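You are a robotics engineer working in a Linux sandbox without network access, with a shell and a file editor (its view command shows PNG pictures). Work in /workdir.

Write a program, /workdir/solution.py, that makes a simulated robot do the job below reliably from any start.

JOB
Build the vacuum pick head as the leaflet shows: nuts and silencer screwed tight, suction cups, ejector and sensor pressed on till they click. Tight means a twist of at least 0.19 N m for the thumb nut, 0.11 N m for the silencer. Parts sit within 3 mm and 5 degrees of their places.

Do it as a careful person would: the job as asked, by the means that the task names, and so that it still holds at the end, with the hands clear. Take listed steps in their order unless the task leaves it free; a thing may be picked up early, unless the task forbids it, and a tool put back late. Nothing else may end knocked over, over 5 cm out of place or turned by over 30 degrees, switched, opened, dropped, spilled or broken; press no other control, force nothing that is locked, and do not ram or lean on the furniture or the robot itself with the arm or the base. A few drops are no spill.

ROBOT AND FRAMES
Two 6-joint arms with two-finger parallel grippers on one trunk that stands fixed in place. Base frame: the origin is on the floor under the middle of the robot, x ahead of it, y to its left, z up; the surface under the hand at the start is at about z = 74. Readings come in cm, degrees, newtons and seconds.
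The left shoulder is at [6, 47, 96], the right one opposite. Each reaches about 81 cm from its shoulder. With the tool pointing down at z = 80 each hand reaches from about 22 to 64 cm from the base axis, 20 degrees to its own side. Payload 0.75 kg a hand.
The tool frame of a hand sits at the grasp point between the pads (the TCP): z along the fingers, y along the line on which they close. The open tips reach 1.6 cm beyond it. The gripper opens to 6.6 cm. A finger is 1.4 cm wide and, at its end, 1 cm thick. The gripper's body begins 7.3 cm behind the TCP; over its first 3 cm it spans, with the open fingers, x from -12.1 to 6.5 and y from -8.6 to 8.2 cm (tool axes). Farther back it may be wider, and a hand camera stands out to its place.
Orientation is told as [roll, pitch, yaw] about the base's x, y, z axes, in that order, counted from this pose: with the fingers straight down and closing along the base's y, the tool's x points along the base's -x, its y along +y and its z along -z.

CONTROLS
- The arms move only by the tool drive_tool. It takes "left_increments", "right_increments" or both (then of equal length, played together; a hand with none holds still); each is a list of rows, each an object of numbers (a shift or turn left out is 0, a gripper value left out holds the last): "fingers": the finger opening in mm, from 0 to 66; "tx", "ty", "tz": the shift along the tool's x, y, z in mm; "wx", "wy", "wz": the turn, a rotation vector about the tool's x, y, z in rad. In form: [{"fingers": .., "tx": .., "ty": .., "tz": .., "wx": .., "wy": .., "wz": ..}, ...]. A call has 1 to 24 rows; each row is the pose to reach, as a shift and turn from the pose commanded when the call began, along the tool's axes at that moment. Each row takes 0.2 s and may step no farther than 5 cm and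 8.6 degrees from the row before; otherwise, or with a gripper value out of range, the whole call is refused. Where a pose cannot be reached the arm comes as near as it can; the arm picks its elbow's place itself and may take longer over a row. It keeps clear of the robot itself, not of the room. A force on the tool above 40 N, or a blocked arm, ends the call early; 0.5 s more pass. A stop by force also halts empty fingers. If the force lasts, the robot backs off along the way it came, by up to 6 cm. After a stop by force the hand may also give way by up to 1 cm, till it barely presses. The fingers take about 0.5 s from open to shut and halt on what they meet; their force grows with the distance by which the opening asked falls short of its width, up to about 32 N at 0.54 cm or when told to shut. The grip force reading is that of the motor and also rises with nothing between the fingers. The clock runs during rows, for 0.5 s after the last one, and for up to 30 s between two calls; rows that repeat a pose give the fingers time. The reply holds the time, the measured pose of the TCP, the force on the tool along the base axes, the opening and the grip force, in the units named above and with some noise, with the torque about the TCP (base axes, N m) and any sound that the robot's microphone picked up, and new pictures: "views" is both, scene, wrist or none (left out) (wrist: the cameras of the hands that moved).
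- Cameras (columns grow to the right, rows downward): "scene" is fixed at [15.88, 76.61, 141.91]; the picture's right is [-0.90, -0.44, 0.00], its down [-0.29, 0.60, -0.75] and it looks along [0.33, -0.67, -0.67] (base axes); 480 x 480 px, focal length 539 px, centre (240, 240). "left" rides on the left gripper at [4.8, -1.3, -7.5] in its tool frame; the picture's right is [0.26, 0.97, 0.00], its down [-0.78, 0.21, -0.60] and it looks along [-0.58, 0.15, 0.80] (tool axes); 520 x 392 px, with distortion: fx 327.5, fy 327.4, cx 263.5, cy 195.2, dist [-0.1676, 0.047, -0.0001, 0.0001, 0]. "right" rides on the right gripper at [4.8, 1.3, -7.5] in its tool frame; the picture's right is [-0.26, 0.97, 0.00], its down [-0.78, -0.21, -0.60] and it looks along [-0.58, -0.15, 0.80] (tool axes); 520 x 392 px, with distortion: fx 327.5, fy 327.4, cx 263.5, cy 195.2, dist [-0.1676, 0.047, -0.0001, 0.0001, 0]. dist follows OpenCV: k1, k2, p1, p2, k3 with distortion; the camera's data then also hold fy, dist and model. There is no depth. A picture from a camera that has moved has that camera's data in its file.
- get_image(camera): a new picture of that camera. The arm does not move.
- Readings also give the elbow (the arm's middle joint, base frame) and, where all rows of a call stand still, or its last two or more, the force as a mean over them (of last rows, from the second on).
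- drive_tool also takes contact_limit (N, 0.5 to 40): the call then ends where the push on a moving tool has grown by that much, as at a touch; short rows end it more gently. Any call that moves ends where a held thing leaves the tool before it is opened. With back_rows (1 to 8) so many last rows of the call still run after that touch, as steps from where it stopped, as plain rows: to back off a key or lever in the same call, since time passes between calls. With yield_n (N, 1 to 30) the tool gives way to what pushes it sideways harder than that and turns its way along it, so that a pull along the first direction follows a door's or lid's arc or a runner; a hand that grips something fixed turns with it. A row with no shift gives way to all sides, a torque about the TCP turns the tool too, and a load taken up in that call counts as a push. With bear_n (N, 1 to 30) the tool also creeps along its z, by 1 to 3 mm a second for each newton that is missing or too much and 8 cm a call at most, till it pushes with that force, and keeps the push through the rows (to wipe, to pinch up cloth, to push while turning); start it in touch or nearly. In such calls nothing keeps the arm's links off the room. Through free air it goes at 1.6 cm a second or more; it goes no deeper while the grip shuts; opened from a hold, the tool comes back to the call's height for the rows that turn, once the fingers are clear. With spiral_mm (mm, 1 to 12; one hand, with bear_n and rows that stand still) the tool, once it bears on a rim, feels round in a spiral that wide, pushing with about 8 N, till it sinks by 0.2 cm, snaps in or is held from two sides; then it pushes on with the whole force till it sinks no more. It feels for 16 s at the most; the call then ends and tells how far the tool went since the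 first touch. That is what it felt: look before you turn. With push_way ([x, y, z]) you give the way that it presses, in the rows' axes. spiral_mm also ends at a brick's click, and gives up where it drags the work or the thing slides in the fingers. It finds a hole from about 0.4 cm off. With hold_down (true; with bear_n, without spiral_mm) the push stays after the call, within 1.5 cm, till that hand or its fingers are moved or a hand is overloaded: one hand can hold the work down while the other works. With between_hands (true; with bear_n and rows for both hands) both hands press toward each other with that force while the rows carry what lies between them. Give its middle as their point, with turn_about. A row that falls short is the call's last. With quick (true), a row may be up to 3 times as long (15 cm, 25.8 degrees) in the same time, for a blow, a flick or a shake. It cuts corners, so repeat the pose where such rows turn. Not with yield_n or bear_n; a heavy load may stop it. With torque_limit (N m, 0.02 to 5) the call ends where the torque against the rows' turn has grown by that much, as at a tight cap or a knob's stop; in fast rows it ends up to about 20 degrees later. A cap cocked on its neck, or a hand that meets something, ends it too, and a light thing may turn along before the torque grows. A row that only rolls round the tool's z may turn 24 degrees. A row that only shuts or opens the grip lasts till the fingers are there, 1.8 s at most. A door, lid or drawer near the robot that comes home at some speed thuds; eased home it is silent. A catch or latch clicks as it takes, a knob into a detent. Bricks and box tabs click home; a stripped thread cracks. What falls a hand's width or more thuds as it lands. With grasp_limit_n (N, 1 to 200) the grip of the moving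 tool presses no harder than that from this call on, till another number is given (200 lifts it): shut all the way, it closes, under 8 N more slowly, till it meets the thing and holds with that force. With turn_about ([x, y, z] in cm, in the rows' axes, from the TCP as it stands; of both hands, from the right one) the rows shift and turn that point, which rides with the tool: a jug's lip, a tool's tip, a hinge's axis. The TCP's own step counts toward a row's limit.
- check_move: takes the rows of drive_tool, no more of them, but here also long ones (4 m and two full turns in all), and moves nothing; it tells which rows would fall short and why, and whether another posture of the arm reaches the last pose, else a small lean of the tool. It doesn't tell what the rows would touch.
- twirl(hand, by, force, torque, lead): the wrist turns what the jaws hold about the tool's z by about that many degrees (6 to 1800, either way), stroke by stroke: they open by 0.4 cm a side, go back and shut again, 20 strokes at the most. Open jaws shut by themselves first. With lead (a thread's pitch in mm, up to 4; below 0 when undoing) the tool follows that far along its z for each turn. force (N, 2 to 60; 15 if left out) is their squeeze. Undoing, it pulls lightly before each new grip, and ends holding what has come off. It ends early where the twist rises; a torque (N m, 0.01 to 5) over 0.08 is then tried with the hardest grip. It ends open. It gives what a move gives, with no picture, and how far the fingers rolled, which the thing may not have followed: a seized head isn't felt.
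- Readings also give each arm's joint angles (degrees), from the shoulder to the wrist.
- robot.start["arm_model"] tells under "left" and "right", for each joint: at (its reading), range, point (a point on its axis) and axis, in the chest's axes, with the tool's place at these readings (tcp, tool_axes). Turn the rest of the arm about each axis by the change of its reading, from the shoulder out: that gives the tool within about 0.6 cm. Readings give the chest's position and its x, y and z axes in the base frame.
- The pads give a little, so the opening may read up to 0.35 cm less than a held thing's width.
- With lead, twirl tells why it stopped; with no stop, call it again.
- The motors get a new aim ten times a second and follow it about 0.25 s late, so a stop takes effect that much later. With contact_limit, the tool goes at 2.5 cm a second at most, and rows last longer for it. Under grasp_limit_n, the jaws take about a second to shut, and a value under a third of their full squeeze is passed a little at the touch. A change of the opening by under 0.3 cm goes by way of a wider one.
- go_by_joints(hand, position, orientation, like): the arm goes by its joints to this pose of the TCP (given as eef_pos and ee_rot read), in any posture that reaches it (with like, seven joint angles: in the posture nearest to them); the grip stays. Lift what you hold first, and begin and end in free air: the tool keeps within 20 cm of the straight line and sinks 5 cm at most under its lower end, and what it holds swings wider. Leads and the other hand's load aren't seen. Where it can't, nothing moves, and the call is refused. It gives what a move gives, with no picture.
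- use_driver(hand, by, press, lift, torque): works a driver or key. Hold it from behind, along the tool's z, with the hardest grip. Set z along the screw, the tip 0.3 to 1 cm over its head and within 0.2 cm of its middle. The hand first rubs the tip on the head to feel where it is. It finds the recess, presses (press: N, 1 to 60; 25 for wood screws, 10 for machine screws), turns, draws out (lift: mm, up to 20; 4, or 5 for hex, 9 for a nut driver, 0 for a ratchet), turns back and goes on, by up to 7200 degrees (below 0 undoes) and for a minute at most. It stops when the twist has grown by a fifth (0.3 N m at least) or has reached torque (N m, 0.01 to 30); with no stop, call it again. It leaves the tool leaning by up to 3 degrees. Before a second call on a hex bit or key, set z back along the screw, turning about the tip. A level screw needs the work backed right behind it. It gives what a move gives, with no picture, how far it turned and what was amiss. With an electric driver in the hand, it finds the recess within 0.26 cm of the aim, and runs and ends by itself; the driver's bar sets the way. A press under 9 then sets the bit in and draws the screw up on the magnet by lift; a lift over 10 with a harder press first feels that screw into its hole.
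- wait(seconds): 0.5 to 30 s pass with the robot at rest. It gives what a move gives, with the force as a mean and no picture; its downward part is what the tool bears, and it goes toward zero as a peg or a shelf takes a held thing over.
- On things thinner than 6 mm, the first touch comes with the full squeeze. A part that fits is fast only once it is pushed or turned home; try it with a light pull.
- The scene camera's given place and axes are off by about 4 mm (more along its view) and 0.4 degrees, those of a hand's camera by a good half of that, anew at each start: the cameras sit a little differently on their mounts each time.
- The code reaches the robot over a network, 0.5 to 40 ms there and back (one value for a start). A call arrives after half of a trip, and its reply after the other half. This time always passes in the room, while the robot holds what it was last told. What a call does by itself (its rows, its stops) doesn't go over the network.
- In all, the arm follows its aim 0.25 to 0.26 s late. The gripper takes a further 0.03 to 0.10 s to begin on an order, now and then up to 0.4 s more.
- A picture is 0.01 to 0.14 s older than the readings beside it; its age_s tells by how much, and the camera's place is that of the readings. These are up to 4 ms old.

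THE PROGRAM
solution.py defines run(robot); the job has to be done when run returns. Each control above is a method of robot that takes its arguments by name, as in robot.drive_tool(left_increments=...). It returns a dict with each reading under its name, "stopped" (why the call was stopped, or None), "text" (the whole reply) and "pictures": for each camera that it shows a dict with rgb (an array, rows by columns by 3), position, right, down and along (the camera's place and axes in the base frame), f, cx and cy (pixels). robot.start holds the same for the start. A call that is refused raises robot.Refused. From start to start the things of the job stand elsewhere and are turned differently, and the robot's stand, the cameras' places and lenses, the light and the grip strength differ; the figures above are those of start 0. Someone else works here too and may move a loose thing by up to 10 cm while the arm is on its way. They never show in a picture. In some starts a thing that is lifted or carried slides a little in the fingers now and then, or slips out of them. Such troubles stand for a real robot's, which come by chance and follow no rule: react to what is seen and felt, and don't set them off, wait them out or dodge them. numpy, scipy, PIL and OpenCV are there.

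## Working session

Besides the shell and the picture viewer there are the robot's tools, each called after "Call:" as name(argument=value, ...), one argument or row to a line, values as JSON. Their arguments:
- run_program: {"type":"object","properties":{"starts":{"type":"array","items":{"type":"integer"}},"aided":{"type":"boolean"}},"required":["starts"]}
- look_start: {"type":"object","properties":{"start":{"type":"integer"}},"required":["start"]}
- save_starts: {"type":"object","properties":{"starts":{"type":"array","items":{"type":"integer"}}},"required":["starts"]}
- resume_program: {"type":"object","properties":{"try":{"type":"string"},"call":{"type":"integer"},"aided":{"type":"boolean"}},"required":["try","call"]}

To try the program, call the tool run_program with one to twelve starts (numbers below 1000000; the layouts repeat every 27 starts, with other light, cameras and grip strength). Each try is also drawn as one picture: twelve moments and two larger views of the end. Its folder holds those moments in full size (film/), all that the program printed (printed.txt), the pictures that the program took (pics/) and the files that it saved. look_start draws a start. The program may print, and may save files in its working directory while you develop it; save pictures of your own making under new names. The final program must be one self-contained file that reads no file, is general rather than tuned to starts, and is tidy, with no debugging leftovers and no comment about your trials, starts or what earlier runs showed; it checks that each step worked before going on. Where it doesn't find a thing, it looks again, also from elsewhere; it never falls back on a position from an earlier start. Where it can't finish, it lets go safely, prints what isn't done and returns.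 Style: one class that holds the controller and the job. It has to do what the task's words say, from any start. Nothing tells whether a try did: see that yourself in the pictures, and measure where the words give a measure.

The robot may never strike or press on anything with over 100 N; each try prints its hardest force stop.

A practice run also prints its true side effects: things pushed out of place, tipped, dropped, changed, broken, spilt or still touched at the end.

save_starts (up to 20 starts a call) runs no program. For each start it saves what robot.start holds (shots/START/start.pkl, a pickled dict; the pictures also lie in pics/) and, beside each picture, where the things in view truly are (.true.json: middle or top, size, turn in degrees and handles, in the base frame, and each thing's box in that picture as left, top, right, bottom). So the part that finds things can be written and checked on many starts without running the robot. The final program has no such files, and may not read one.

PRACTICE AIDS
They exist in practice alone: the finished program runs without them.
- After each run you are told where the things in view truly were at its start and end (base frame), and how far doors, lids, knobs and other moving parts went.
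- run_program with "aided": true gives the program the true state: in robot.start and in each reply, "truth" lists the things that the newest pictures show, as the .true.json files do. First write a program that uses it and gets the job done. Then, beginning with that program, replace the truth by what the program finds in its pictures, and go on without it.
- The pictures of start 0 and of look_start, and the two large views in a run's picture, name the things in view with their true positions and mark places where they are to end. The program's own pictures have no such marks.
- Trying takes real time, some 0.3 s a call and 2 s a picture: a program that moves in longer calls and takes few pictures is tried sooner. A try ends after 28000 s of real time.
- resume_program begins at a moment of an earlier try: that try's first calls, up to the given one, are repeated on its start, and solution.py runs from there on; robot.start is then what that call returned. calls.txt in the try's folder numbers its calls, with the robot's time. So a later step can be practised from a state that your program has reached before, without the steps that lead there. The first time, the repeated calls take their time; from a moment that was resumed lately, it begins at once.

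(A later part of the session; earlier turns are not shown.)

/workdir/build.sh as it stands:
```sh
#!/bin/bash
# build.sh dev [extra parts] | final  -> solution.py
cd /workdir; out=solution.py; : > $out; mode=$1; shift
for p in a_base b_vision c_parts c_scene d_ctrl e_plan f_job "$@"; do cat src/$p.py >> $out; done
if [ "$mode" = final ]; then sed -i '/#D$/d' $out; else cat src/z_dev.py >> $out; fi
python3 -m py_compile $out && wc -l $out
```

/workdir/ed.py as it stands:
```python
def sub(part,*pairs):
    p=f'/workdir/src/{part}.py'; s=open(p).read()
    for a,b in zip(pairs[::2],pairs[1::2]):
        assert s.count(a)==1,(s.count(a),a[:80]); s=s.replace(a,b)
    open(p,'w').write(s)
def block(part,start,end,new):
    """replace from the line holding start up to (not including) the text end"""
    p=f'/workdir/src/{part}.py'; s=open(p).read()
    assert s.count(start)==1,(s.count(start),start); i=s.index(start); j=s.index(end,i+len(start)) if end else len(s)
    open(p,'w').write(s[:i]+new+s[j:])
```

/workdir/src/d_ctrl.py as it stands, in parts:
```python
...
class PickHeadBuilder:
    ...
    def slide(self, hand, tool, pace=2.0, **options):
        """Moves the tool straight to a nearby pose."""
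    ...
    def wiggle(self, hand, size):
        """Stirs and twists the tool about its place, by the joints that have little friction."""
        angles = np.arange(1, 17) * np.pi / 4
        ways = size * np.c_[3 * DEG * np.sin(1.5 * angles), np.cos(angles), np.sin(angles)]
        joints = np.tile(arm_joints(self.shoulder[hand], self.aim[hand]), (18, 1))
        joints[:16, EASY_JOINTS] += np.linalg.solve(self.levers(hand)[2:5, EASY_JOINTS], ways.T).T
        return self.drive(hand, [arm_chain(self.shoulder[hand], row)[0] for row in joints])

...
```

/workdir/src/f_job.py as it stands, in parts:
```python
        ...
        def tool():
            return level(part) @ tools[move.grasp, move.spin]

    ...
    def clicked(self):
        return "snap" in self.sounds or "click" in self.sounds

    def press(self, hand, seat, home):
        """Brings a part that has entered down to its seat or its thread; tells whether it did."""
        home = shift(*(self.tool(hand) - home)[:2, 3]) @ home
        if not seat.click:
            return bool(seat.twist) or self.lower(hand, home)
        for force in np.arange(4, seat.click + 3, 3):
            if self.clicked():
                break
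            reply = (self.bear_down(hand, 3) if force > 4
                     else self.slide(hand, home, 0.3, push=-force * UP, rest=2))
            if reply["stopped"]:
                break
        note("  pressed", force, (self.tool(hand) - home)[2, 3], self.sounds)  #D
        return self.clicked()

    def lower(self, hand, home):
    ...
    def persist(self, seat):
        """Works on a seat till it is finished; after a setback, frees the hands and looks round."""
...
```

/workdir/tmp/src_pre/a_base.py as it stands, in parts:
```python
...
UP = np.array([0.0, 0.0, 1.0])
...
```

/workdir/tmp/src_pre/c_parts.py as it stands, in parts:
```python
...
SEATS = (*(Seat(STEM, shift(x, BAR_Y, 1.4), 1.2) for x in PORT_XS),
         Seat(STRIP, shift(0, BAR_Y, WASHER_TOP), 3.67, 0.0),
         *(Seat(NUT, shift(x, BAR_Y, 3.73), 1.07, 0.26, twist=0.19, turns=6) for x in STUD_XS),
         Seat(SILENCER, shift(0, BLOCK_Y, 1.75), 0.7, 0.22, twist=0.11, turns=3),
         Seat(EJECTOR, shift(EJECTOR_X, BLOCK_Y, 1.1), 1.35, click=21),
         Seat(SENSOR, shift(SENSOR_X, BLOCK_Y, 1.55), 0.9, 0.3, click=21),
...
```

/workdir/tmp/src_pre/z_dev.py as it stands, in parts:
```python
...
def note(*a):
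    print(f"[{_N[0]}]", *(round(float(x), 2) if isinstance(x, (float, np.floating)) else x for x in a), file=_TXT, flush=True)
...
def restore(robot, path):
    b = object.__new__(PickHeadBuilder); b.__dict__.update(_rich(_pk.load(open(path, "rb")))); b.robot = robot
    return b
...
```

```bash
cd /workdir && grep -a -H "  pressed" runs/0[23][0-9]*/notes.txt | grep -a -E "runs/0(2[7-9]|3)" | grep -a -v snap | cut -c6-80 | head -30; echo; grep -a -h "  pressed" runs/03[0-9]*/notes.txt | grep -a snap | awk '{print $3}' | sort -n | uniq -c | tr '\n' ';'; grep -n "Seat(" src/c_parts.py; sed -n '/^class Seat/,/^SEATS/p' src/c_parts.py
```

```text
027_start11/notes.txt:[87]   pressed 7 -0.19 
027_start11/notes.txt:[120]   pressed 7 -0.18 
027_start11/notes.txt:[163]   pressed 7 0.09 
027_start11/notes.txt:[189]   pressed 7 0.06 
027_start11/notes.txt:[220]   pressed 7 -0.17 
027_start12/notes.txt:[113]   pressed 7 -0.09 
027_start12/notes.txt:[152]   pressed 7 -0.05 
027_start12/notes.txt:[191]   pressed 7 -0.14 
027_start12/notes.txt:[224]   pressed 7 -0.15 
027_start12/notes.txt:[277]   pressed 7 -0.15 
027_start14/notes.txt:[92]   pressed 7 -0.1 
027_start14/notes.txt:[129]   pressed 7 -0.09 
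027_start14/notes.txt:[153]   pressed 7 -0.2 
027_start14/notes.txt:[179]   pressed 7 -0.35 
027_start17/notes.txt:[92]   pressed 7 -0.06 
027_start17/notes.txt:[125]   pressed 7 0.08 
027_start17/notes.txt:[155]   pressed 7 0.04 
027_start17/notes.txt:[194]   pressed 7 -0.2 
027_start17/notes.txt:[221]   pressed 7 -0.01 
027_start2/notes.txt:[145]   pressed 7 -0.17 
027_start2/notes.txt:[169]   pressed 7 -0.16 
027_start2/notes.txt:[197]   pressed 7 0.12 
027_start2/notes.txt:[226]   pressed 7 0.11 
027_start2/notes.txt:[266]   pressed 7 -0.16 
027_start20/notes.txt:[104]   pressed 7 0.06 
027_start20/notes.txt:[207]   pressed 7 -0.08 
027_start20/notes.txt:[243]   pressed 7 -0.07 
027_start20/notes.txt:[341]   pressed 7 0.01 
027_start20/notes.txt:[387]   pressed 7 0.46 
027_start20/notes.txt:[406]   pressed 7 -0.05 

    102 4;    172 7;     21 10;     33 13;      9 16;      1 19;      4 22;157:SEATS = (*(Seat(STEM, shift(x, BAR_Y, 1.4), 1.2) for x in PORT_XS),
158:         Seat(STRIP, shift(0, BAR_Y, WASHER_TOP), 3.67, 0.0),
159:         *(Seat(NUT, shift(x, BAR_Y, 3.73), 1.07, 0.26, twist=0.19, turns=6) for x in STUD_XS),
160:         Seat(SILENCER, shift(0, BLOCK_Y, 1.75), 0.7, 0.22, twist=0.11, turns=3),
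161:         Seat(EJECTOR, shift(EJECTOR_X, BLOCK_Y, 1.1), 1.35, click=21),
162:         Seat(SENSOR, shift(SENSOR_X, BLOCK_Y, 1.55), 0.9, 0.3, click=21),
163:         *(Seat(CUP, shift(x, BAR_Y, 6.05), 0.55, 0.25, click=12) for x in PORT_XS))
class Seat:
    """A part's place on the body, and how far above that it meets the mouth of its seat.

    It has entered once it has sunk by depth, if it has a narrow mouth to find. It is made fast by
    a push of up to click newtons, or else by so many turns and a twist.
    """
    kind: Kind
    pose: np.ndarray
    travel: float
    depth: float = 0.35
    click: float = 0.0
    twist: float = 0.0
    turns: float = 0.0


def block(low, high):
    return Solid(shift(*np.add(low, high) / 2), np.subtract(high, low) / 2)


def post(x, y, radius, top):
    return Solid(shift(x, y, top / 2), np.array([radius, radius, top / 2]), True)


def turned(name, profile, grip, width, **more):
    radius, height = np.max(profile, 0)
    return Kind(name, (post(0, 0, radius, height),), profile, grips=((0, 0, grip, 0, width),),
                **more)


def hole(x, y, z, radius, count=20):
    return circle_edge((x, y, z), radius, -BRIGHTER, count)


def rim(z, radius):
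    return circle_edge((0, 0, z), radius, ANY_STEP)


PLATE = ((-14.5, -5.65, 0.0), (14.5, 5.65, 0.6))
BAR = ((-14.0, -4.6, 0.6), (14.0, -1.0, 2.6))
BLOCK = ((-7.5, 1.6, 0.6), (7.5, 5.0, 2.45))
CHANNEL = ((-8.5, -1.0, 0.6), (8.5, 1.6, 2.45))
BAR_Y, BLOCK_Y, WASHER_TOP, STUD_TOP = -2.8, 3.3, 2.93, 4.8
PORT_XS, STUD_XS = (-7.5, -2.5, 2.5, 7.5), (-12.4, 12.4)
EJECTOR_X, SENSOR_X = -5.5, 5.5
HOUSING = ((-1.35, -1.05, 0.97), (1.35, 1.05, 3.26))
STRIP_BOX = ((-13.7, -1.4, 0.0), (13.7, 1.4, 0.8))
STEM_TRAY = ((-9.8, -5.5, 0.0), (9.8, 5.5, 0.6))
FITTING_TRAY = ((-8.5, -5.5, 0.0), (8.5, 5.5, 0.6))
REST_BOXES = (((-4.4, -2.0, 0.0), (4.4, 2.0, 0.3)), ((-5.6, -2.8, 0.0), (-4.4, 2.8, 1.2)),
              ((4.4, -2.8, 0.0), (5.6, 2.8, 1.2)))

BODY = Kind("body", (block(*PLATE), block(*BAR), block(*BLOCK),
                     *(post(x, BAR_Y, 0.35, STUD_TOP) for x in STUD_XS)),
            boxes=(PLATE, BAR, BLOCK), symmetry=1, most_lean=45, lying=(),
            grips=tuple((x, BAR_Y, 1.8, face, 3.6) for x in range(-10, 11, 5) for face in (0, 180)))
BODY_BUT_BAR = replace(BODY, solids=BODY.solids[:1] + BODY.solids[2:])
BODY_BUT_STUDS = replace(BODY, solids=BODY.solids[:3])
STUD = turned("stud", ((0.3, 0), (0.3, 4.65), (0.2, STUD_TOP)), 0, 0)
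STEM = turned("stem", ((0.55, 0), (0.55, 1.2), (0.95, 1.2), (0.95, 1.45), (0.6, 1.45), (0.6, 4.35),
                       (0.46, 4.6), (0.28, 4.6), (0.28, 5.05), (0.17, 5.2)), 3.2, 1.2,
              tint=(0.55, 0.25, -0.8), pinches=PINCHES + ((0.45, 1.25),), lying=(97,),
              most_lean=105)
CUP = turned("cup", ((0.78, 0), (0.78, 0.65), (1.12, 0.97), (0.88, 1.24), (1.19, 1.85),
                     (1.19, 1.9)), 1.4, 2.3, tint=(-0.65, 0.75, -0.1),
             under_marks=(hole(0, 0, 0, 0.3), rim(0, 0.75)), lying=(88, 70))
NUT = turned("nut", ((0.68, 0), (0.68, 0.43), (1.27, 0.43), (1.27, 1.5)), 0.95, 2.5,
             top_marks=(hole(0, 0, 1.5, 0.32, 30),),
             under_marks=(hole(0, 0, 0, 0.37, 30), rim(0, 0.68)), lying=(90, 40))
SILENCER = turned("silencer", ((0.45, 0), (0.45, 0.7), (1.08, 0.7), (1.08, 1.2), (1.25, 1.25),
                               (1.25, 4.25), (1.05, 4.5)), 3.0, 2.5, plug=1.2,
                  top_marks=(rim(4.5, 1.05),), under_marks=(rim(0, 0.45), rim(0.7, 1.08)),
                  side_marks=(circle_edge((0, 0, 1.22), 1.22, (0.7, 0.55, 0.35), 60),))
EJECTOR = turned("ejector", ((0.45, 0), (0.55, 0.25), (0.55, 1.35), (0.95, 1.35), (0.94, 3.0),
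                             (0.8, 3.2)), 2.4, 1.9, tint=(0.8, -0.25, -0.55), plug=1.35,
                 under_marks=(hole(0, 0, 0, 0.45),))
SENSOR = Kind("sensor", (block((-1.4, -1.1, 0), (1.4, 1.1, 3.3)),),
              boxes=(HOUSING, ((-0.58, -0.39, 0), (0.58, 0.39, 0.97))), tint=(0.5, 0.3, -0.8),
              plug=0.97, top_marks=tuple(rectangle_edges((-1.05, -0.78), (1.05, 0.78), 3.3,
                                                         -BRIGHTER, 0.15)),
              grips=((0, 0, 2.3, 0, 2.2), (0, 0, 2.3, 90, 2.8)), symmetry=2)
STRIP = Kind("strip", (block(*STRIP_BOX),), boxes=(STRIP_BOX,),
             top_marks=tuple(hole(x, 0, 0.8, 0.7 if x in PORT_XS else 0.37, 16)
                             for x in PORT_XS + STUD_XS),
             grips=tuple((x, 0, 0.5, 0, 2.8) for x in (0, -2, 2, -4.5, 4.5)), symmetry=2,
             most_lean=45, lying=())
STEM_STAND = Kind("stem stand", (block(*STEM_TRAY), *(post(x, 3, 1.05, 1.9) for x in PORT_XS),
                                 *(post(x, -3, 0.3, 1.4) for x in PORT_XS)),
                  boxes=(STEM_TRAY,), tint=-BRIGHTER,
                  top_marks=tuple(hole(x, 3, 1.9, 0.62) for x in PORT_XS))
FITTING_STAND = Kind("fitting stand", (block(*FITTING_TRAY), post(-5.7, 3, 1.05, 2.1),
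                                       post(0, 3, 0.95, 1.6), block((4.4, 1.9, 0), (7, 4.1, 1.7)),
                                       *(post(x, -3, 0.3, 1.4) for x in (-2.9, 2.9))),
                     boxes=(FITTING_TRAY,), tint=-BRIGHTER,
                     top_marks=(hole(-5.7, 3, 2.1, 0.65), hole(0, 3, 1.5, 0.5),
                                hole(5.7, 3, 1.6, 0.6)))
STRIP_REST = Kind("strip rest", tuple(block(*box) for box in REST_BOXES), boxes=REST_BOXES,
                  tint=-BRIGHTER)
STANDS = (STEM_STAND, FITTING_STAND, STRIP_REST)
BOARD = turn(-28 * DEG) @ shift(0, 4, 15)
LEAFLET = Kind("leaflet", (Solid(BOARD, np.array([21.3, 4.0, 15.3])),))
TRAYS = (STEM_STAND, FITTING_STAND)
PEDESTAL = Thing(Kind("pedestal", (block((-20, -36, -10), (18, 36, 11.5)),)), shift(z=TABLE))
CLEARING = Kind("clearing", (post(0, 0, 16, 5),))
# All the room that parts and leaflet may take, kept clear till the table has been looked over.
UNSEEN = Kind("unseen", (block((-50, -70, 0), (30, 70, 9)),
                         Solid(BOARD, np.array([70, 4.0, 15.3]))))

SEATS = (*(Seat(STEM, shift(x, BAR_Y, 1.4), 1.2) for x in PORT_XS),
```

```bash
cd /workdir && grep -a -H "  pressed" runs/03[0-9]*/notes.txt | grep -a -v snap | cut -c6-80 | tr '\n' ';'; echo; grep -a -c "  pressed" runs/03[0-9]*/notes.txt | awk -F: '{s+=$2} END{print s}'; for r in runs/03[89]*; do grep -a -E "peck (ejector|sensor)|  pressed" $r/notes.txt | grep -a -A1 -E "peck.*True" | grep -a -v "^--" | head -4 | awk '{if($2=="peck") printf "%s ",$3; else printf "F%s z%s | ",$3,$4}'; done; echo
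```

```text
034_start206/notes.txt:[635]   pressed 22 0.06 ;034_start206/notes.txt:[663]   pressed 22 0.05 ;034_start206/notes.txt:[682]   pressed 22 0.04 ;036_start152/notes.txt:[1143]   pressed 13 0.05 ;036_start152/notes.txt:[1157]   pressed 13 0.04 ;036_start152/notes.txt:[1176]   pressed 13 -0.0 ;036_start177/notes.txt:[1369]   pressed 13 0.02 ;036_start177/notes.txt:[1403]   pressed 13 -0.04 ;039_start1016/notes.txt:[577]   pressed 22 0.44 ;
351
ejector F10 z0.04 | sensor F7 z0.0 | ejector F13 z-0.27 | sensor F7 z0.08 | ejector F10 z0.19 | sensor F7 z0.02 | ejector F13 z0.1 | sensor F7 z0.36 | ejector F13 z0.05 | sensor F7 z-0.07 | ejector F13 z-0.08 | sensor F7 z-0.05 | ejector F13 z0.01 | sensor F7 z-0.05 | ejector F13 z-0.07 | sensor F7 z-0.07 | ejector F10 z0.02 | sensor F7 z-0.05 | ejector F16 z0.01 | sensor F7 z0.16 | ejector F7 z0.07 | sensor F7 z-0.02 | ejector F22 z-0.22 | sensor F7 z-0.09 | ejector F10 z0.15 | sensor F7 z-0.07 | ejector F10 z0.08 | sensor F7 z0.09 | ejector F16 z-0.12 | sensor F7 z0.1 | ejector F10 z0.19 | sensor F7 z-0.0 | ejector F13 z0.06 | sensor F7 z0.07 | ejector F22 z0.44 | ejector F10 z0.25 | ejector F13 z0.03 | sensor F7 z0.04 | ejector F10 z0.19 | sensor F7 z0.06 | ejector F13 z0.08 | sensor F7 z0.05 | ejector F22 z0.04 | sensor F7 z-0.09 | ejector F13 z-0.05 | sensor F7 z0.0 | 
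```

```bash
cd /workdir && python3 - <<'E'
from ed import *
sub('f_job','''                     else self.slide(hand, home, 0.3, push=-force * UP, rest=2))
            if reply["stopped"]:
''','''                     else self.slide(hand, home, 0.3, push=-force * UP, rest=2))
            if force > 14 and not reply["stopped"] and not self.clicked():
                note("  WIGGLE", force, (self.tool(hand) - home)[:3, 3], self.state[hand + "_contact_force"])  #D
                reply = self.wiggle(hand, 0.35)
            if reply["stopped"]:
''')
sub('f_job','''        """Brings a part that has entered down to its seat or its thread; tells whether it did."""
''','''        """Brings a part that has entered down to its seat or its thread; tells whether it did.

        One that does not click under a firm push may be jammed, and is stirred.
        """
''')
E
cat > src/x_resume.py <<'E'


def run(robot):
    b = restore(robot, "/workdir/runs/039_start1016/ck_7.pkl"); b.state.update(robot.start); b.persist(SEATS[8])
E
./build.sh dev x_resume; sed -n 547,551p runs/039_start1016/calls.txt | cut -c1-100
```

```text
2749 solution.py
547 852.1 s drive_tool
548 853.5 s drive_tool
549 853.5 s get_image
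550 856.6 s drive_tool
551 856.6 s get_image
```

Call:
resume_program(
  try="039_start1016",
  call=549,
  aided=true,
)

```text
start 1016: the program ran to its end; ended at 1403 s after 375 calls; force stops 0; side effects: none; picture: runs/040_start1016/film.png
truly, at the start (base frame, cm): pick head body middle [39.7, -3.7, 76.4], turned -90.0 degrees; brass stem middle [48.0, 45.0, 76.6], turned 159.0 degrees; brass stem middle [28.7, 30.8, 76.6], turned 163.0 degrees; brass stem middle [52.4, 6.7, 76.6], turned 103.0 degrees; brass stem middle [40.0, 22.8, 77.2], turned 111.0 degrees; retaining strip middle [58.3, -42.2, 74.4], turned 47.0 degrees; thumb nut middle [29.3, -12.9, 74.7], turned -36.0 degrees; thumb nut middle [47.5, -23.2, 74.7], turned -29.0 degrees; silencer middle [53.7, -1.7, 76.2], turned 163.0 degrees; ejector cartridge middle [26.3, -40.3, 76.2], turned -148.0 degrees; vacuum sensor middle [37.2, -31.2, 75.4], turned -126.0 degrees; suction cup middle [56.4, 12.4, 74.9], turned -126.0 degrees; suction cup middle [58.8, 3.2, 74.9], turned -23.0 degrees; suction cup middle [29.4, 4.6, 74.9], turned -67.0 degrees; suction cup middle [51.8, -15.1, 74.9], turned -13.0 degrees; fitting stand middle [29.6, -33.6, 75.0], turned -85.0 degrees
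truly, at the end (base frame, cm): pick head body middle [38.9, -3.8, 76.4], turned -91.0 degrees; brass stem middle [39.9, 5.4, 76.3], turned 95.0 degrees; brass stem middle [35.9, -11.2, 78.0], turned -145.0 degrees; brass stem middle [36.0, -6.2, 78.0], turned 55.0 degrees; brass stem middle [38.5, 0.1, 76.9], turned 125.0 degrees; retaining strip middle [39.6, -2.0, 76.1], turned 86.0 degrees; thumb nut middle [38.8, 8.4, 75.8], turned -91.0 degrees; thumb nut middle [35.0, -20.6, 74.7], turned 141.0 degrees; silencer middle [56.3, -2.7, 75.3], turned -112.0 degrees; vacuum sensor middle [37.2, -31.2, 75.4], turned -126.0 degrees; suction cup middle [56.4, 12.4, 74.9], turned -126.0 degrees; suction cup middle [58.8, 3.2, 74.9], turned -23.0 degrees; suction cup middle [29.4, 4.6, 74.9], turned -67.0 degrees; suction cup middle [51.8, -15.1, 74.9], turned -13.0 degrees; stem stand middle [44.6, 27.7, 74.9], turned -94.0 degrees; fitting stand middle [29.6, -33.6, 75.0], turned -85.0 degrees
Setback: the arm was stopped on its way: a pose is out of reach
Setback: the body is not to be seen
Setback: the body is not to be seen
Setback: the body is not to be seen
Setback: the body is not to be seen
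Setback: the body is not to be seen
Setback: the body is not to be seen
Setback: the body is not to be seen
Setback: the body is not to be seen
Setback: the body is not to be seen
Setback: the body is not to be seen
Setback: the body is not to be seen
1016/ck_7.pkl"); b.state.update(robot.start); b.persist(SEATS[8])
                                                                                             ~~~~~~~~~^^^^^^^^^^
  File "solution.py", line 2600, in persist
    self.spend()
    ~~~~~~~~~~^^
  File "solution.py", line 2572, in spend
    raise Unfinished("a step took too many tries")
<run_path>.Unfinished: a step took too many tries
```

```bash
cd /workdir && rm src/x_resume.py && ./build.sh dev && cp -r src old/src_041; df -h . | tail -1
```

```text
2745 solution.py
/dev/vda        252G   12G   70G  15% /
```

Call:
run_program(
  starts=[1023,1024,1025,1026,1029,1036,1039,1048,1046,1030,1043,1042],
  aided=true,
)

```text
start 1023: the program ran to its end; ended at 1142 s after 744 calls; force stops 0; side effects: none; picture: runs/041_start1023/film.png
truly, at the start (base frame, cm): pick head body middle [36.4, 7.7, 76.4], turned -87.0 degrees; brass stem middle [27.0, 41.1, 76.6], turned -155.0 degrees; brass stem middle [58.8, 16.1, 76.6], turned 92.0 degrees; brass stem middle [58.6, 20.1, 76.6], turned -111.0 degrees; brass stem middle [30.4, 52.7, 76.6], turned -36.0 degrees; retaining strip middle [55.5, -25.1, 75.6], turned -92.0 degrees; thumb nut middle [32.1, -11.0, 74.7], turned -100.0 degrees; thumb nut middle [54.7, 10.3, 74.7], turned -176.0 degrees; silencer middle [52.2, 2.9, 76.2], turned 135.0 degrees; ejector cartridge middle [71.2, -20.2, 75.6], turned 137.0 degrees; vacuum sensor middle [45.0, -34.3, 75.6], turned -38.0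 degrees; suction cup middle [30.3, 34.1, 74.9], turned -14.0 degrees; suction cup middle [59.3, 25.1, 74.9], turned -2.0 degrees; suction cup middle [48.2, 27.3, 75.5], turned -100.0 degrees; suction cup middle [50.6, 16.5, 74.9], turned -119.0 degrees; fitting stand middle [40.5, -22.0, 75.0], turned -90.0 degrees
truly, at the end (base frame, cm): pick head body middle [35.8, 7.9, 76.4], turned -85.0 degrees; brass stem middle [33.6, 0.1, 78.0], turned 105.0 degrees; brass stem middle [33.2, 5.1, 78.0], turned 66.0 degrees; brass stem middle [32.7, 10.1, 78.0], turned -120.0 degrees; brass stem middle [32.3, 15.1, 78.0], turned -107.0 degrees; retaining strip middle [33.0, 7.5, 77.3], turned -85.0 degrees; thumb nut middle [31.9, 20.0, 78.4], turned 121.0 degrees; thumb nut middle [34.0, -4.7, 78.4], turned 50.0 degrees; silencer middle [39.0, 8.1, 78.0], turned 135.0 degrees; ejector cartridge middle [38.5, 13.6, 76.7], turned 23.0 degrees; vacuum sensor middle [39.5, 2.6, 77.2], turned 95.0 degrees; suction cup middle [33.2, 5.1, 81.0], turned -39.0 degrees; suction cup middle [32.3, 15.1, 81.0], turned -26.0 degrees; suction cup middle [33.6, 0.1, 81.0], turned 145.0 degrees; suction cup middle [32.7, 10.1, 81.0], turned -144.0 degrees; fitting stand middle [40.5, -22.0, 75.0], turned -90.0 degrees
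Setback: the ejector is not where it was
The pick head is built.

start 1024: the program ran to its end; ended at 1166 s after 796 calls; force stops 0; side effects: none; picture: runs/041_start1024/film.png
truly, at the start (base frame, cm): pick head body middle [40.8, 7.3, 76.4], turned 4.0 degrees; brass stem middle [64.0, 26.7, 76.6], turned 121.0 degrees; brass stem middle [43.0, 36.9, 77.2], turned -35.0 degrees; brass stem middle [38.6, 41.4, 76.6], turned 151.0 degrees; brass stem middle [30.6, 23.8, 76.6], turned -179.0 degrees; retaining strip middle [53.9, -41.6, 75.6], turned 80.0 degrees; thumb nut middle [39.9, -24.4, 75.3], turned -43.0 degrees; thumb nut middle [27.5, -21.5, 74.7], turned 65.0 degrees; silencer middle [62.9, -29.0, 76.2], turned 120.0 degrees; ejector cartridge middle [43.0, -9.1, 75.6], turned 103.0 degrees; vacuum sensor middle [45.0, -14.4, 75.6], turned -29.0 degrees; suction cup middle [36.7, 21.3, 74.9], turned -120.0 degrees; suction cup middle [48.7, 44.5, 74.9], turned 113.0 degrees; suction cup middle [57.7, 21.5, 74.9], turned -69.0 degrees; suction cup middle [49.1, -4.8, 74.9], turned -17.0 degrees; stem stand middle [46.6, 28.5, 74.9], turned -90.0 degrees
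truly, at the end (base frame, cm): pick head body middle [37.6, 3.1, 76.4], turned 52.0 degrees; brass stem middle [41.3, 3.3, 78.0], turned 98.0 degrees; brass stem middle [44.4, 7.3, 78.0], turned -58.0 degrees; brass stem middle [38.3, -0.6, 78.0], turned 67.0 degrees; brass stem middle [35.3, -4.6, 78.0], turned 127.0 degrees; retaining strip middle [39.8, 1.4, 77.3], turned 52.0 degrees; thumb nut middle [47.4, 11.1, 78.4], turned -136.0 degrees; thumb nut middle [32.2, -8.5, 78.4], turned -98.0 degrees; silencer middle [35.0, 5.1, 78.0], turned 127.0 degrees; ejector cartridge middle [31.7, 0.8, 76.6], turned 124.0 degrees; vacuum sensor middle [38.4, 9.4, 77.2], turned 52.0 degrees; suction cup middle [44.4, 7.3, 81.0], turned -144.0 degrees; suction cup middle [41.3, 3.3, 81.0], turned 75.0 degrees; suction cup middle [38.3, -0.6, 81.0], turned -107.0 degrees; suction cup middle [35.3, -4.6, 81.0], turned -11.0 degrees; stem stand middle [46.6, 28.5, 74.9], turned -90.0 degrees
Setback: the silencer is not where it was
The pick head is built.

start 1025: the program ran to its end; ended at 1530 s after 1059 calls; force stops 0; side effects: none; picture: runs/041_start1025/film.png
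truly, at the start (base frame, cm): pick head body middle [57.7, 8.6, 76.4], turned -92.0 degrees; brass stem middle [37.1, 30.5, 76.6], turned -133.0 degrees; brass stem middle [48.5, 14.7, 76.6], turned -136.0 degrees; brass stem middle [71.6, 29.2, 76.6], turned 94.0 degrees; brass stem middle [69.3, 19.6, 76.6], turned -1.0 degrees; retaining strip middle [61.2, -28.9, 75.6], turned 65.0 degrees; thumb nut middle [47.5, 4.2, 74.7], turned 141.0 degrees; thumb nut middle [32.0, -15.3, 74.7], turned -101.0 degrees; silencer middle [61.1, -10.1, 76.2], turned -41.0 degrees; ejector cartridge middle [43.1, -42.1, 75.6], turned -29.0 degrees; vacuum sensor middle [39.0, -35.6, 75.6], turned 13.0 degrees; suction cup middle [39.8, 41.0, 74.9], turned 117.0 degrees; suction cup middle [33.1, 19.7, 74.9], turned -164.0 degrees; suction cup middle [39.5, 21.5, 74.9], turned 92.0 degrees; suction cup middle [39.2, 8.6, 74.9], turned -24.0 degrees; fitting stand middle [45.5, -22.0, 75.0], turned -90.0 degrees
truly, at the end (base frame, cm): pick head body middle [42.8, 8.8, 76.4], turned -100.0 degrees; brass stem middle [40.4, 11.8, 78.0], turned -142.0 degrees; brass stem middle [41.2, 16.7, 78.0], turned -133.0 degrees; brass stem middle [38.6, 2.0, 78.0], turned 79.0 degrees; brass stem middle [39.5, 6.9, 78.0], turned 80.0 degrees; retaining strip middle [39.9, 9.3, 77.3], turned 80.0 degrees; thumb nut middle [42.1, 21.5, 78.4], turned 121.0 degrees; thumb nut middle [37.9, -2.9, 78.4], turned -124.0 degrees; silencer middle [46.0, 8.3, 78.0], turned 42.0 degrees; ejector cartridge middle [46.9, 13.8, 76.7], turned -1.0 degrees; vacuum sensor middle [45.0, 2.9, 77.2], turned -100.0 degrees; suction cup middle [38.6, 2.0, 81.0], turned 46.0 degrees; suction cup middle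 [39.5, 6.9, 81.0], turned -175.0 degrees; suction cup middle [40.4, 11.8, 81.0], turned 82.0 degrees; suction cup middle [41.2, 16.7, 81.0], turned -28.0 degrees; fitting stand middle [45.5, -22.0, 75.0], turned -90.0 degrees
Setback: the stem does not go home
Setback: the ejector is not where it was
The pick head is built.

start 1026: the program ran to its end; ended at 1104 s after 737 calls; force stops 0; side effects: none; picture: runs/041_start1026/film.png
truly, at the start (base frame, cm): pick head body middle [42.7, 2.8, 76.4], turned 79.0 degrees; brass stem middle [36.3, 45.8, 76.6], turned 57.0 degrees; brass stem middle [26.5, 30.7, 76.6], turned -69.0 degrees; brass stem middle [56.9, 16.7, 76.6], turned -136.0 degrees; brass stem middle [29.0, -0.1, 76.6], turned -88.0 degrees; retaining strip middle [52.6, -34.7, 75.6], turned -99.0 degrees; thumb nut middle [49.7, -18.2, 74.7], turned -1.0 degrees; thumb nut middle [29.1, -34.9, 74.7], turned 150.0 degrees; silencer middle [70.4, -22.2, 76.2], turned -45.0 degrees; ejector cartridge middle [55.1, -5.9, 75.6], turned -42.0 degrees; vacuum sensor middle [30.4, -14.1, 75.6], turned 101.0 degrees; suction cup middle [61.2, 12.4, 74.9], turned 105.0 degrees; suction cup middle [26.7, 22.1, 74.9], turned 22.0 degrees; suction cup middle [30.6, 12.4, 74.9], turned 92.0 degrees; suction cup middle [36.3, 32.4, 74.9], turned 152.0 degrees; fitting stand middle [40.5, -27.0, 75.0], turned -90.0 degrees
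truly, at the end (base frame, cm): pick head body middle [41.9, 2.9, 76.4], turned 77.0 degrees; brass stem middle [45.3, 4.7, 78.0], turned 88.0 degrees; brass stem middle [46.4, 9.6, 78.0], turned -67.0 degrees; brass stem middle [44.1, -0.2, 78.0], turned -164.0 degrees; brass stem middle [43.0, -5.1, 78.0], turned -101.0 degrees; retaining strip middle [44.8, 2.2, 77.3], turned 77.0 degrees; thumb nut middle [47.5, 14.3, 78.4], turned 12.0 degrees; thumb nut middle [41.8, -9.8, 78.4], turned 138.0 degrees; silencer middle [38.8, 3.7, 78.0], turned 82.0 degrees; ejector cartridge middle [37.5, -1.7, 76.6], turned 35.0 degrees; vacuum sensor middle [40.0, 9.0, 77.2], turned 77.0 degrees; suction cup middle [46.4, 9.6, 81.0], turned 168.0 degrees; suction cup middle [44.1, -0.2, 81.0], turned 85.0 degrees; suction cup middle [43.0, -5.1, 81.0], turned 71.0 degrees; suction cup middle [45.3, 4.7, 81.0], turned -162.0 degrees; stem stand middle [45.5, 32.0, 74.9], turned -90.0 degrees
Setback: the cup is not where it was
The pick head is built.

start 1029: the program ran to its end; ended at 1134 s after 700 calls; force stops 0; side effects: none; picture: runs/041_start1029/film.png
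truly, at the start (base frame, cm): pick head body middle [41.9, -7.2, 76.4], turned 89.0 degrees; brass stem middle [46.3, 13.5, 76.6], turned -130.0 degrees; brass stem middle [54.2, 30.7, 76.6], turned 174.0 degrees; brass stem middle [29.4, 5.0, 76.6], turned 62.0 degrees; brass stem middle [33.5, 13.8, 76.6], turned 50.0 degrees; retaining strip middle [29.2, -33.2, 74.4], turned -101.0 degrees; thumb nut middle [53.3, 4.8, 74.7], turned -129.0 degrees; thumb nut middle [43.3, -28.6, 75.3], turned -114.0 degrees; silencer middle [27.4, -11.3, 76.2], turned -124.0 degrees; ejector cartridge middle [56.4, -6.4, 75.6], turned -134.0 degrees; vacuum sensor middle [71.5, -22.8, 75.6], turned 133.0 degrees; suction cup middle [53.9, 0.0, 74.9], turned 7.0 degrees; suction cup middle [58.5, 11.0, 74.9], turned 144.0 degrees; suction cup middle [49.4, 27.3, 75.0], turned 74.0 degrees; suction cup middle [48.9, 20.5, 75.1], turned -112.0 degrees; fitting stand middle [40.5, -32.0, 75.0], turned -90.0 degrees
truly, at the end (base frame, cm): pick head body middle [41.0, -7.1, 76.4], turned 90.0 degrees; brass stem middle [43.9, -4.6, 78.0], turned -167.0 degrees; brass stem middle [43.9, 0.4, 78.0], turned 145.0 degrees; brass stem middle [43.9, -14.6, 78.0], turned 46.0 degrees; brass stem middle [43.9, -9.6, 78.0], turned 48.0 degrees; retaining strip middle [43.9, -7.0, 77.3], turned -90.0 degrees; thumb nut middle [43.9, 5.3, 78.4], turned 68.0 degrees; thumb nut middle [43.8, -19.5, 78.4], turned -165.0 degrees; silencer middle [37.8, -7.1, 78.0], turned -112.0 degrees; ejector cartridge middle [37.8, -12.6, 76.6], turned 91.0 degrees; vacuum sensor middle [37.8, -1.6, 77.2], turned 91.0 degrees; suction cup middle [43.9, -14.6, 81.0], turned 81.0 degrees; suction cup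 middle [43.9, -9.6, 81.0], turned 112.0 degrees; suction cup middle [43.9, -4.6, 81.0], turned 51.0 degrees; suction cup middle [43.9, 0.4, 81.0], turned 72.0 degrees; stem stand middle [42.8, 31.4, 74.9], turned -99.0 degrees
The pick head is built.

start 1036: the program ran to its end; ended at 1076 s after 721 calls; force stops 0; side effects: none; picture: runs/041_start1036/film.png
truly, at the start (base frame, cm): pick head body middle [45.5, 2.1, 76.4], turned -91.0 degrees; brass stem middle [56.6, 19.4, 76.6], turned -143.0 degrees; brass stem middle [27.4, -4.5, 76.6], turned 60.0 degrees; brass stem middle [29.9, 8.5, 76.6], turned 157.0 degrees; brass stem middle [57.3, -6.3, 76.6], turned -158.0 degrees; retaining strip middle [56.4, -32.5, 75.5], turned 82.0 degrees; thumb nut middle [30.2, -10.9, 74.7], turned 156.0 degrees; thumb nut middle [40.2, -19.4, 75.3], turned 165.0 degrees; silencer middle [29.7, 1.9, 76.2], turned 104.0 degrees; ejector cartridge middle [20.8, -4.6, 75.6], turned -66.0 degrees; vacuum sensor middle [44.4, -38.4, 75.6], turned -62.0 degrees; suction cup middle [53.8, 46.0, 74.9], turned 19.0 degrees; suction cup middle [28.1, 16.9, 74.9], turned -136.0 degrees; suction cup middle [56.2, 13.2, 74.9], turned -141.0 degrees; suction cup middle [34.2, 0.0, 74.9], turned -163.0 degrees; fitting stand middle [35.5, -27.0, 75.0], turned -90.0 degrees
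truly, at the end (base frame, cm): pick head body middle [42.2, 6.3, 76.4], turned -91.0 degrees; brass stem middle [39.4, 13.8, 78.0], turned -158.0 degrees; brass stem middle [39.3, 3.8, 78.0], turned 59.0 degrees; brass stem middle [39.4, 8.8, 78.0], turned 171.0 degrees; brass stem middle [39.2, -1.1, 78.0], turned -143.0 degrees; retaining strip middle [39.3, 6.4, 77.3], turned -91.0 degrees; thumb nut middle [39.5, 18.7, 78.4], turned 60.0 degrees; thumb nut middle [39.2, -6.1, 78.4], turned 154.0 degrees; silencer middle [45.4, 6.2, 78.0], turned 123.0 degrees; ejector cartridge middle [45.5, 11.7, 76.6], turned 69.0 degrees; vacuum sensor middle [45.4, 0.7, 77.2], turned 89.0 degrees; suction cup middle [39.2, -1.1, 81.0], turned -42.0 degrees; suction cup middle [39.3, 3.8, 81.0], turned -136.0 degrees; suction cup middle [39.4, 8.8, 81.0], turned -171.0 degrees; suction cup middle [39.4, 13.8, 81.0], turned -177.0 degrees; stem stand middle [40.5, 32.0, 74.9], turned -90.0 degrees
The pick head is built.

start 1039: the program ran to its end; ended at 1164 s after 784 calls; force stops 0; side effects: none; picture: runs/041_start1039/film.png
truly, at the start (base frame, cm): pick head body middle [48.7, -7.8, 76.4], turned -91.0 degrees; brass stem middle [40.9, 17.9, 76.6], turned -57.0 degrees; brass stem middle [61.5, 14.9, 76.6], turned -103.0 degrees; brass stem middle [35.0, -13.5, 76.6], turned 49.0 degrees; brass stem middle [41.0, 26.0, 76.6], turned -52.0 degrees; retaining strip middle [61.9, -41.9, 75.4], turned 71.0 degrees; thumb nut middle [58.3, -18.5, 74.7], turned -34.0 degrees; thumb nut middle [34.3, -39.4, 74.7], turned -34.0 degrees; silencer middle [61.1, -10.3, 76.2], turned -95.0 degrees; ejector cartridge middle [35.6, -34.5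, 75.6], turned 89.0 degrees; vacuum sensor middle [45.9, -50.6, 75.6], turned 81.0 degrees; suction cup middle [62.1, 21.6, 74.9], turned 83.0 degrees; suction cup middle [35.5, 27.6, 74.9], turned 36.0 degrees; suction cup middle [62.7, 4.9, 74.9], turned 118.0 degrees; suction cup middle [38.3, 36.4, 74.9], turned -82.0 degrees; fitting stand middle [45.5, -37.0, 75.0], turned -90.0 degrees
truly, at the end (base frame, cm): pick head body middle [44.5, -9.1, 76.4], turned -93.0 degrees; brass stem middle [41.3, -16.5, 78.0], turned 30.0 degrees; brass stem middle [41.8, -6.5, 78.0], turned -136.0 degrees; brass stem middle [42.0, -1.5, 78.0], turned 61.0 degrees; brass stem middle [41.6, -11.5, 78.0], turned 169.0 degrees; retaining strip middle [41.6, -9.0, 77.3], turned 87.0 degrees; thumb nut middle [41.1, -21.3, 78.4], turned 83.0 degrees; thumb nut middle [42.3, 3.4, 78.4], turned -44.0 degrees; silencer middle [47.8, -9.2, 78.0], turned -57.0 degrees; ejector cartridge middle [48.0, -3.8, 76.7], turned -32.0 degrees; vacuum sensor middle [47.5, -14.7, 77.2], turned 87.0 degrees; suction cup middle [41.6, -11.5, 81.0], turned -25.0 degrees; suction cup middle [42.0, -1.5, 81.0], turned -29.0 degrees; suction cup middle [41.3, -16.5, 81.0], turned 85.0 degrees; suction cup middle [41.8, -6.5, 81.0], turned 35.0 degrees; stem stand middle [50.5, 22.0, 74.9], turned -90.0 degrees
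Setback: the nut is not where it was
The pick head is built.

start 1048: the program ran to its end; ended at 1206 s after 819 calls; force stops 0; side effects: none; picture: runs/041_start1048/film.png
truly, at the start (base frame, cm): pick head body middle [39.3, 5.5, 76.4], turned 9.0 degrees; brass stem middle [56.0, 16.7, 76.6], turned 108.0 degrees; brass stem middle [57.7, 7.3, 76.6], turned -5.0 degrees; brass stem middle [34.6, 27.7, 76.6], turned 134.0 degrees; brass stem middle [46.1, -7.9, 76.6], turned 106.0 degrees; retaining strip middle [55.2, -45.3, 75.5], turned 75.0 degrees; thumb nut middle [27.2, -19.4, 74.7], turned -88.0 degrees; thumb nut middle [33.6, -13.8, 74.7], turned -171.0 degrees; silencer middle [29.8, -36.3, 76.2], turned -135.0 degrees; ejector cartridge middle [48.2, -12.9, 75.6], turned -164.0 degrees; vacuum sensor middle [58.1, -18.3, 75.6], turned 35.0 degrees; suction cup middle [26.6, 28.3, 74.9], turned 30.0 degrees; suction cup middle [35.1, 18.2, 74.9], turned -87.0 degrees; suction cup middle [38.5, -10.3, 74.9], turned -149.0 degrees; suction cup middle [30.8, 45.3, 74.9], turned -50.0 degrees; stem stand middle [45.5, 27.0, 74.9], turned -90.0 degrees
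truly, at the end (base frame, cm): pick head body middle [37.5, 3.9, 76.4], turned -44.0 degrees; brass stem middle [41.0, -3.4, 78.0], turned 80.0 degrees; brass stem middle [37.4, 0.1, 78.0], turned -33.0 degrees; brass stem middle [33.8, 3.5, 78.0], turned 105.0 degrees; brass stem middle [30.2, 7.0, 78.0], turned 122.0 degrees; retaining strip middle [35.6, 1.9, 77.3], turned 136.0 degrees; thumb nut middle [26.6, 10.4, 78.4], turned -90.0 degrees; thumb nut middle [44.5, -6.8, 78.4], turned 170.0 degrees; silencer middle [39.8, 6.2, 78.0], turned -68.0 degrees; ejector cartridge middle [35.8, 10.0, 76.7], turned 19.0 degrees; vacuum sensor middle [43.8, 2.4, 77.2], turned 136.0 degrees; suction cup middle [37.4, 0.1, 81.0], turned 122.0 degrees; suction cup middle [33.8, 3.5, 81.0], turned -87.0 degrees; suction cup middle [30.2, 7.0, 81.0], turned -132.0 degrees; suction cup middle [41.0, -3.4, 81.0], turned -4.0 degrees; stem stand middle [45.5, 27.0, 74.9], turned -90.0 degrees
Setback: the ejector is not where it was
The pick head is built.

start 1046: the program ran to its end; ended at 1118 s after 726 calls; force stops 0; side effects: none; picture: runs/041_start1046/film.png
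truly, at the start (base frame, cm): pick head body middle [47.4, -6.3, 76.4], turned 95.0 degrees; brass stem middle [37.3, 24.5, 76.6], turned -70.0 degrees; brass stem middle [58.9, 2.0, 76.6], turned -167.0 degrees; brass stem middle [63.1, 17.3, 76.6], turned 16.0 degrees; brass stem middle [60.4, 31.1, 74.8], turned -117.0 degrees; retaining strip middle [32.9, -19.4, 74.4], turned -84.0 degrees; thumb nut middle [42.7, -40.2, 75.3], turned -69.0 degrees; thumb nut middle [59.9, -22.8, 74.7], turned -161.0 degrees; silencer middle [42.0, -26.5, 76.8], turned -163.0 degrees; ejector cartridge middle [61.7, -5.0, 75.6], turned 81.0 degrees; vacuum sensor middle [49.8, -47.9, 75.6], turned 79.0 degrees; suction cup middle [36.1, 16.7, 74.9], turned 127.0 degrees; suction cup middle [57.5, 43.0, 74.9], turned 160.0 degrees; suction cup middle [52.8, 13.0, 74.9], turned 51.0 degrees; suction cup middle [39.2, 33.7, 74.9], turned 27.0 degrees; stem stand middle [52.2, 28.3, 74.9], turned -89.0 degrees
truly, at the end (base frame, cm): pick head body middle [43.9, -4.2, 76.4], turned 94.0 degrees; brass stem middle [47.3, -11.5, 78.0], turned 38.0 degrees; brass stem middle [46.6, -1.5, 78.0], turned 149.0 degrees; brass stem middle [46.9, -6.5, 78.0], turned -11.0 degrees; brass stem middle [46.3, 3.5, 78.0], turned -127.0 degrees; retaining strip middle [46.7, -4.0, 77.3], turned -87.0 degrees; thumb nut middle [47.6, -16.4, 78.4], turned -58.0 degrees; thumb nut middle [46.0, 8.4, 78.4], turned -122.0 degrees; silencer middle [40.7, -4.4, 78.0], turned -145.0 degrees; ejector cartridge middle [41.0, -9.9, 76.6], turned 130.0 degrees; vacuum sensor middle [40.3, 1.1, 77.2], turned 94.0 degrees; suction cup middle [47.3, -11.5, 81.0], turned 148.0 degrees; suction cup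 middle [46.3, 3.5, 81.0], turned 119.0 degrees; suction cup middle [46.6, -1.5, 81.0], turned 24.0 degrees; suction cup middle [46.9, -6.5, 81.0], turned 165.0 degrees; fitting stand middle [45.5, -32.0, 75.0], turned -90.0 degrees
Setback: the cup is not where it was
The pick head is built.

start 1030: the program ran to its end; ended at 1136 s after 749 calls; force stops 0; side effects: none; picture: runs/041_start1030/film.png
truly, at the start (base frame, cm): pick head body middle [48.3, -10.6, 76.4], turned 180.0 degrees; brass stem middle [45.1, 4.0, 76.6], turned 104.0 degrees; brass stem middle [44.7, 44.5, 76.6], turned -84.0 degrees; brass stem middle [48.4, 10.0, 76.6], turned 54.0 degrees; brass stem middle [47.0, 15.4, 76.6], turned 161.0 degrees; retaining strip middle [58.9, -36.0, 75.6], turned -87.0 degrees; thumb nut middle [52.1, -22.1, 74.7], turned -38.0 degrees; thumb nut middle [28.2, -17.9, 74.7], turned -74.0 degrees; silencer middle [26.8, -29.1, 76.2], turned -156.0 degrees; ejector cartridge middle [41.9, -0.5, 75.6], turned 161.0 degrees; vacuum sensor middle [50.9, -39.7, 75.6], turned 45.0 degrees; suction cup middle [48.5, 30.0, 74.9], turned -133.0 degrees; suction cup middle [44.0, 26.6, 75.1], turned -127.0 degrees; suction cup middle [56.2, 4.4, 74.9], turned 39.0 degrees; suction cup middle [36.3, -0.3, 74.9], turned 54.0 degrees; stem stand middle [34.0, 24.7, 74.9], turned -126.0 degrees
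truly, at the end (base frame, cm): pick head body middle [36.3, -14.1, 76.4], turned -180.0 degrees; brass stem middle [43.8, -11.2, 78.0], turned 77.0 degrees; brass stem middle [28.8, -11.3, 78.0], turned 142.0 degrees; brass stem middle [38.8, -11.2, 78.0], turned 56.0 degrees; brass stem middle [33.8, -11.2, 78.0], turned 132.0 degrees; retaining strip middle [36.4, -11.2, 77.3], turned -180.0 degrees; thumb nut middle [23.9, -11.3, 78.4], turned -178.0 degrees; thumb nut middle [48.7, -11.2, 78.4], turned -109.0 degrees; silencer middle [36.3, -17.3, 78.0], turned 134.0 degrees; ejector cartridge middle [41.8, -17.3, 76.6], turned 13.0 degrees; vacuum sensor middle [30.8, -17.4, 77.2], turned 0.0 degrees; suction cup middle [38.8, -11.2, 81.0], turned -42.0 degrees; suction cup middle [28.8, -11.3, 81.0], turned 71.0 degrees; suction cup middle [33.8, -11.2, 81.1], turned 24.0 degrees; suction cup middle [43.8, -11.2, 81.0], turned 40.0 degrees; stem stand middle [34.0, 24.7, 74.9], turned -126.0 degrees
The pick head is built.

start 1043: the program ran to its end; ended at 1032 s after 705 calls; force stops 0; side effects: none; picture: runs/041_start1043/film.png
truly, at the start (base frame, cm): pick head body middle [39.7, -3.7, 76.4], turned -90.0 degrees; brass stem middle [48.0, 45.0, 76.6], turned 159.0 degrees; brass stem middle [28.7, 30.8, 76.6], turned 163.0 degrees; brass stem middle [52.4, 6.7, 76.6], turned 103.0 degrees; brass stem middle [40.0, 22.8, 77.2], turned 111.0 degrees; retaining strip middle [58.3, -42.2, 74.4], turned 47.0 degrees; thumb nut middle [29.3, -12.9, 74.7], turned -36.0 degrees; thumb nut middle [47.5, -23.2, 74.7], turned -29.0 degrees; silencer middle [53.7, -1.6, 76.2], turned 163.0 degrees; vacuum sensor middle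 [37.3, -31.2, 75.4], turned -126.0 degrees; suction cup middle [56.4, 12.5, 74.9], turned -126.0 degrees; suction cup middle [58.8, 3.2, 74.9], turned -23.0 degrees; suction cup middle [29.4, 4.6, 74.9], turned -67.0 degrees; suction cup middle [51.8, -15.0, 74.9], turned -13.0 degrees; fitting stand middle [29.6, -33.6, 75.0], turned -85.0 degrees; stem stand middle [44.6, 27.7, 74.9], turned -94.0 degrees
truly, at the end (base frame, cm): pick head body middle [39.5, -3.4, 76.4], turned -90.0 degrees; brass stem middle [36.7, 4.1, 78.0], turned 99.0 degrees; brass stem middle [36.6, -10.8, 78.0], turned -136.0 degrees; brass stem middle [36.6, -0.9, 78.0], turned 88.0 degrees; brass stem middle [36.6, -5.8, 78.0], turned 111.0 degrees; retaining strip middle [36.7, -3.3, 77.3], turned 90.0 degrees; thumb nut middle [36.7, 9.0, 78.4], turned -93.0 degrees; thumb nut middle [36.6, -15.8, 78.4], turned -49.0 degrees; silencer middle [42.7, -3.4, 78.0], turned 133.0 degrees; ejector cartridge middle [42.8, 2.1, 76.6], turned 89.0 degrees; vacuum sensor middle [42.7, -8.9, 77.2], turned 90.0 degrees; suction cup middle [36.6, -5.8, 81.0], turned -156.0 degrees; suction cup middle [36.6, -10.8, 81.0], turned -39.0 degrees; suction cup middle [36.7, 4.1, 81.0], turned -68.0 degrees; suction cup middle [36.6, -0.9, 81.0], turned 17.0 degrees; strip rest middle [48.5, -34.5, 74.6], turned -90.0 degrees
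The pick head is built.

start 1042: the program ran to its end; ended at 1082 s after 711 calls; force stops 0; side effects: none; picture: runs/041_start1042/film.png
truly, at the start (base frame, cm): pick head body middle [41.6, -3.0, 76.4], turned -90.0 degrees; brass stem middle [25.6, 28.8, 76.6], turned 117.0 degrees; brass stem middle [60.8, 2.9, 76.6], turned -157.0 degrees; brass stem middle [41.6, 31.0, 77.2], turned -57.0 degrees; brass stem middle [62.8, -12.2, 76.6], turned -81.0 degrees; retaining strip middle [55.1, -37.6, 75.6], turned -96.0 degrees; thumb nut middle [35.5, -22.9, 74.7], turned -150.0 degrees; thumb nut middle [38.0, -42.7, 75.3], turned -108.0 degrees; silencer middle [59.9, -1.3, 76.2], turned -3.0 degrees; ejector cartridge middle [58.2, -11.6, 75.6], turned -32.0 degrees; vacuum sensor middle [60.0, -17.9, 75.6], turned -9.0 degrees; suction cup middle [54.3, 9.2, 74.9], turned 151.0 degrees; suction cup middle [30.8, 5.4, 74.9], turned 14.0 degrees; suction cup middle [41.2, 43.6, 74.9], turned 176.0 degrees; suction cup middle [27.7, 12.3, 74.9], turned -130.0 degrees; stem stand middle [45.3, 27.3, 74.9], turned -89.0 degrees
truly, at the end (base frame, cm): pick head body middle [40.8, -3.2, 76.4], turned -92.0 degrees; brass stem middle [37.9, -0.6, 78.0], turned -170.0 degrees; brass stem middle [37.7, -10.6, 78.0], turned -126.0 degrees; brass stem middle [38.1, 4.3, 78.0], turned -89.0 degrees; brass stem middle [37.8, -5.6, 78.0], turned -35.0 degrees; retaining strip middle [37.8, -3.2, 77.3], turned -92.0 degrees; thumb nut middle [37.6, -15.5, 78.4], turned 48.0 degrees; thumb nut middle [38.2, 9.3, 78.4], turned -61.0 degrees; silencer middle [44.0, -3.3, 78.0], turned -80.0 degrees; ejector cartridge middle [44.2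, 2.2, 76.6], turned 41.0 degrees; vacuum sensor middle [43.9, -8.8, 77.2], turned 88.0 degrees; suction cup middle [37.7, -10.6, 81.0], turned 133.0 degrees; suction cup middle [37.9, -0.6, 81.0], turned 12.0 degrees; suction cup middle [38.1, 4.3, 81.0], turned 129.0 degrees; suction cup middle [37.8, -5.6, 81.0], turned -88.0 degrees; fitting stand middle [40.5, -34.3, 75.0], turned -87.0 degrees
Setback: the nut is not where it was
The pick head is built.
```

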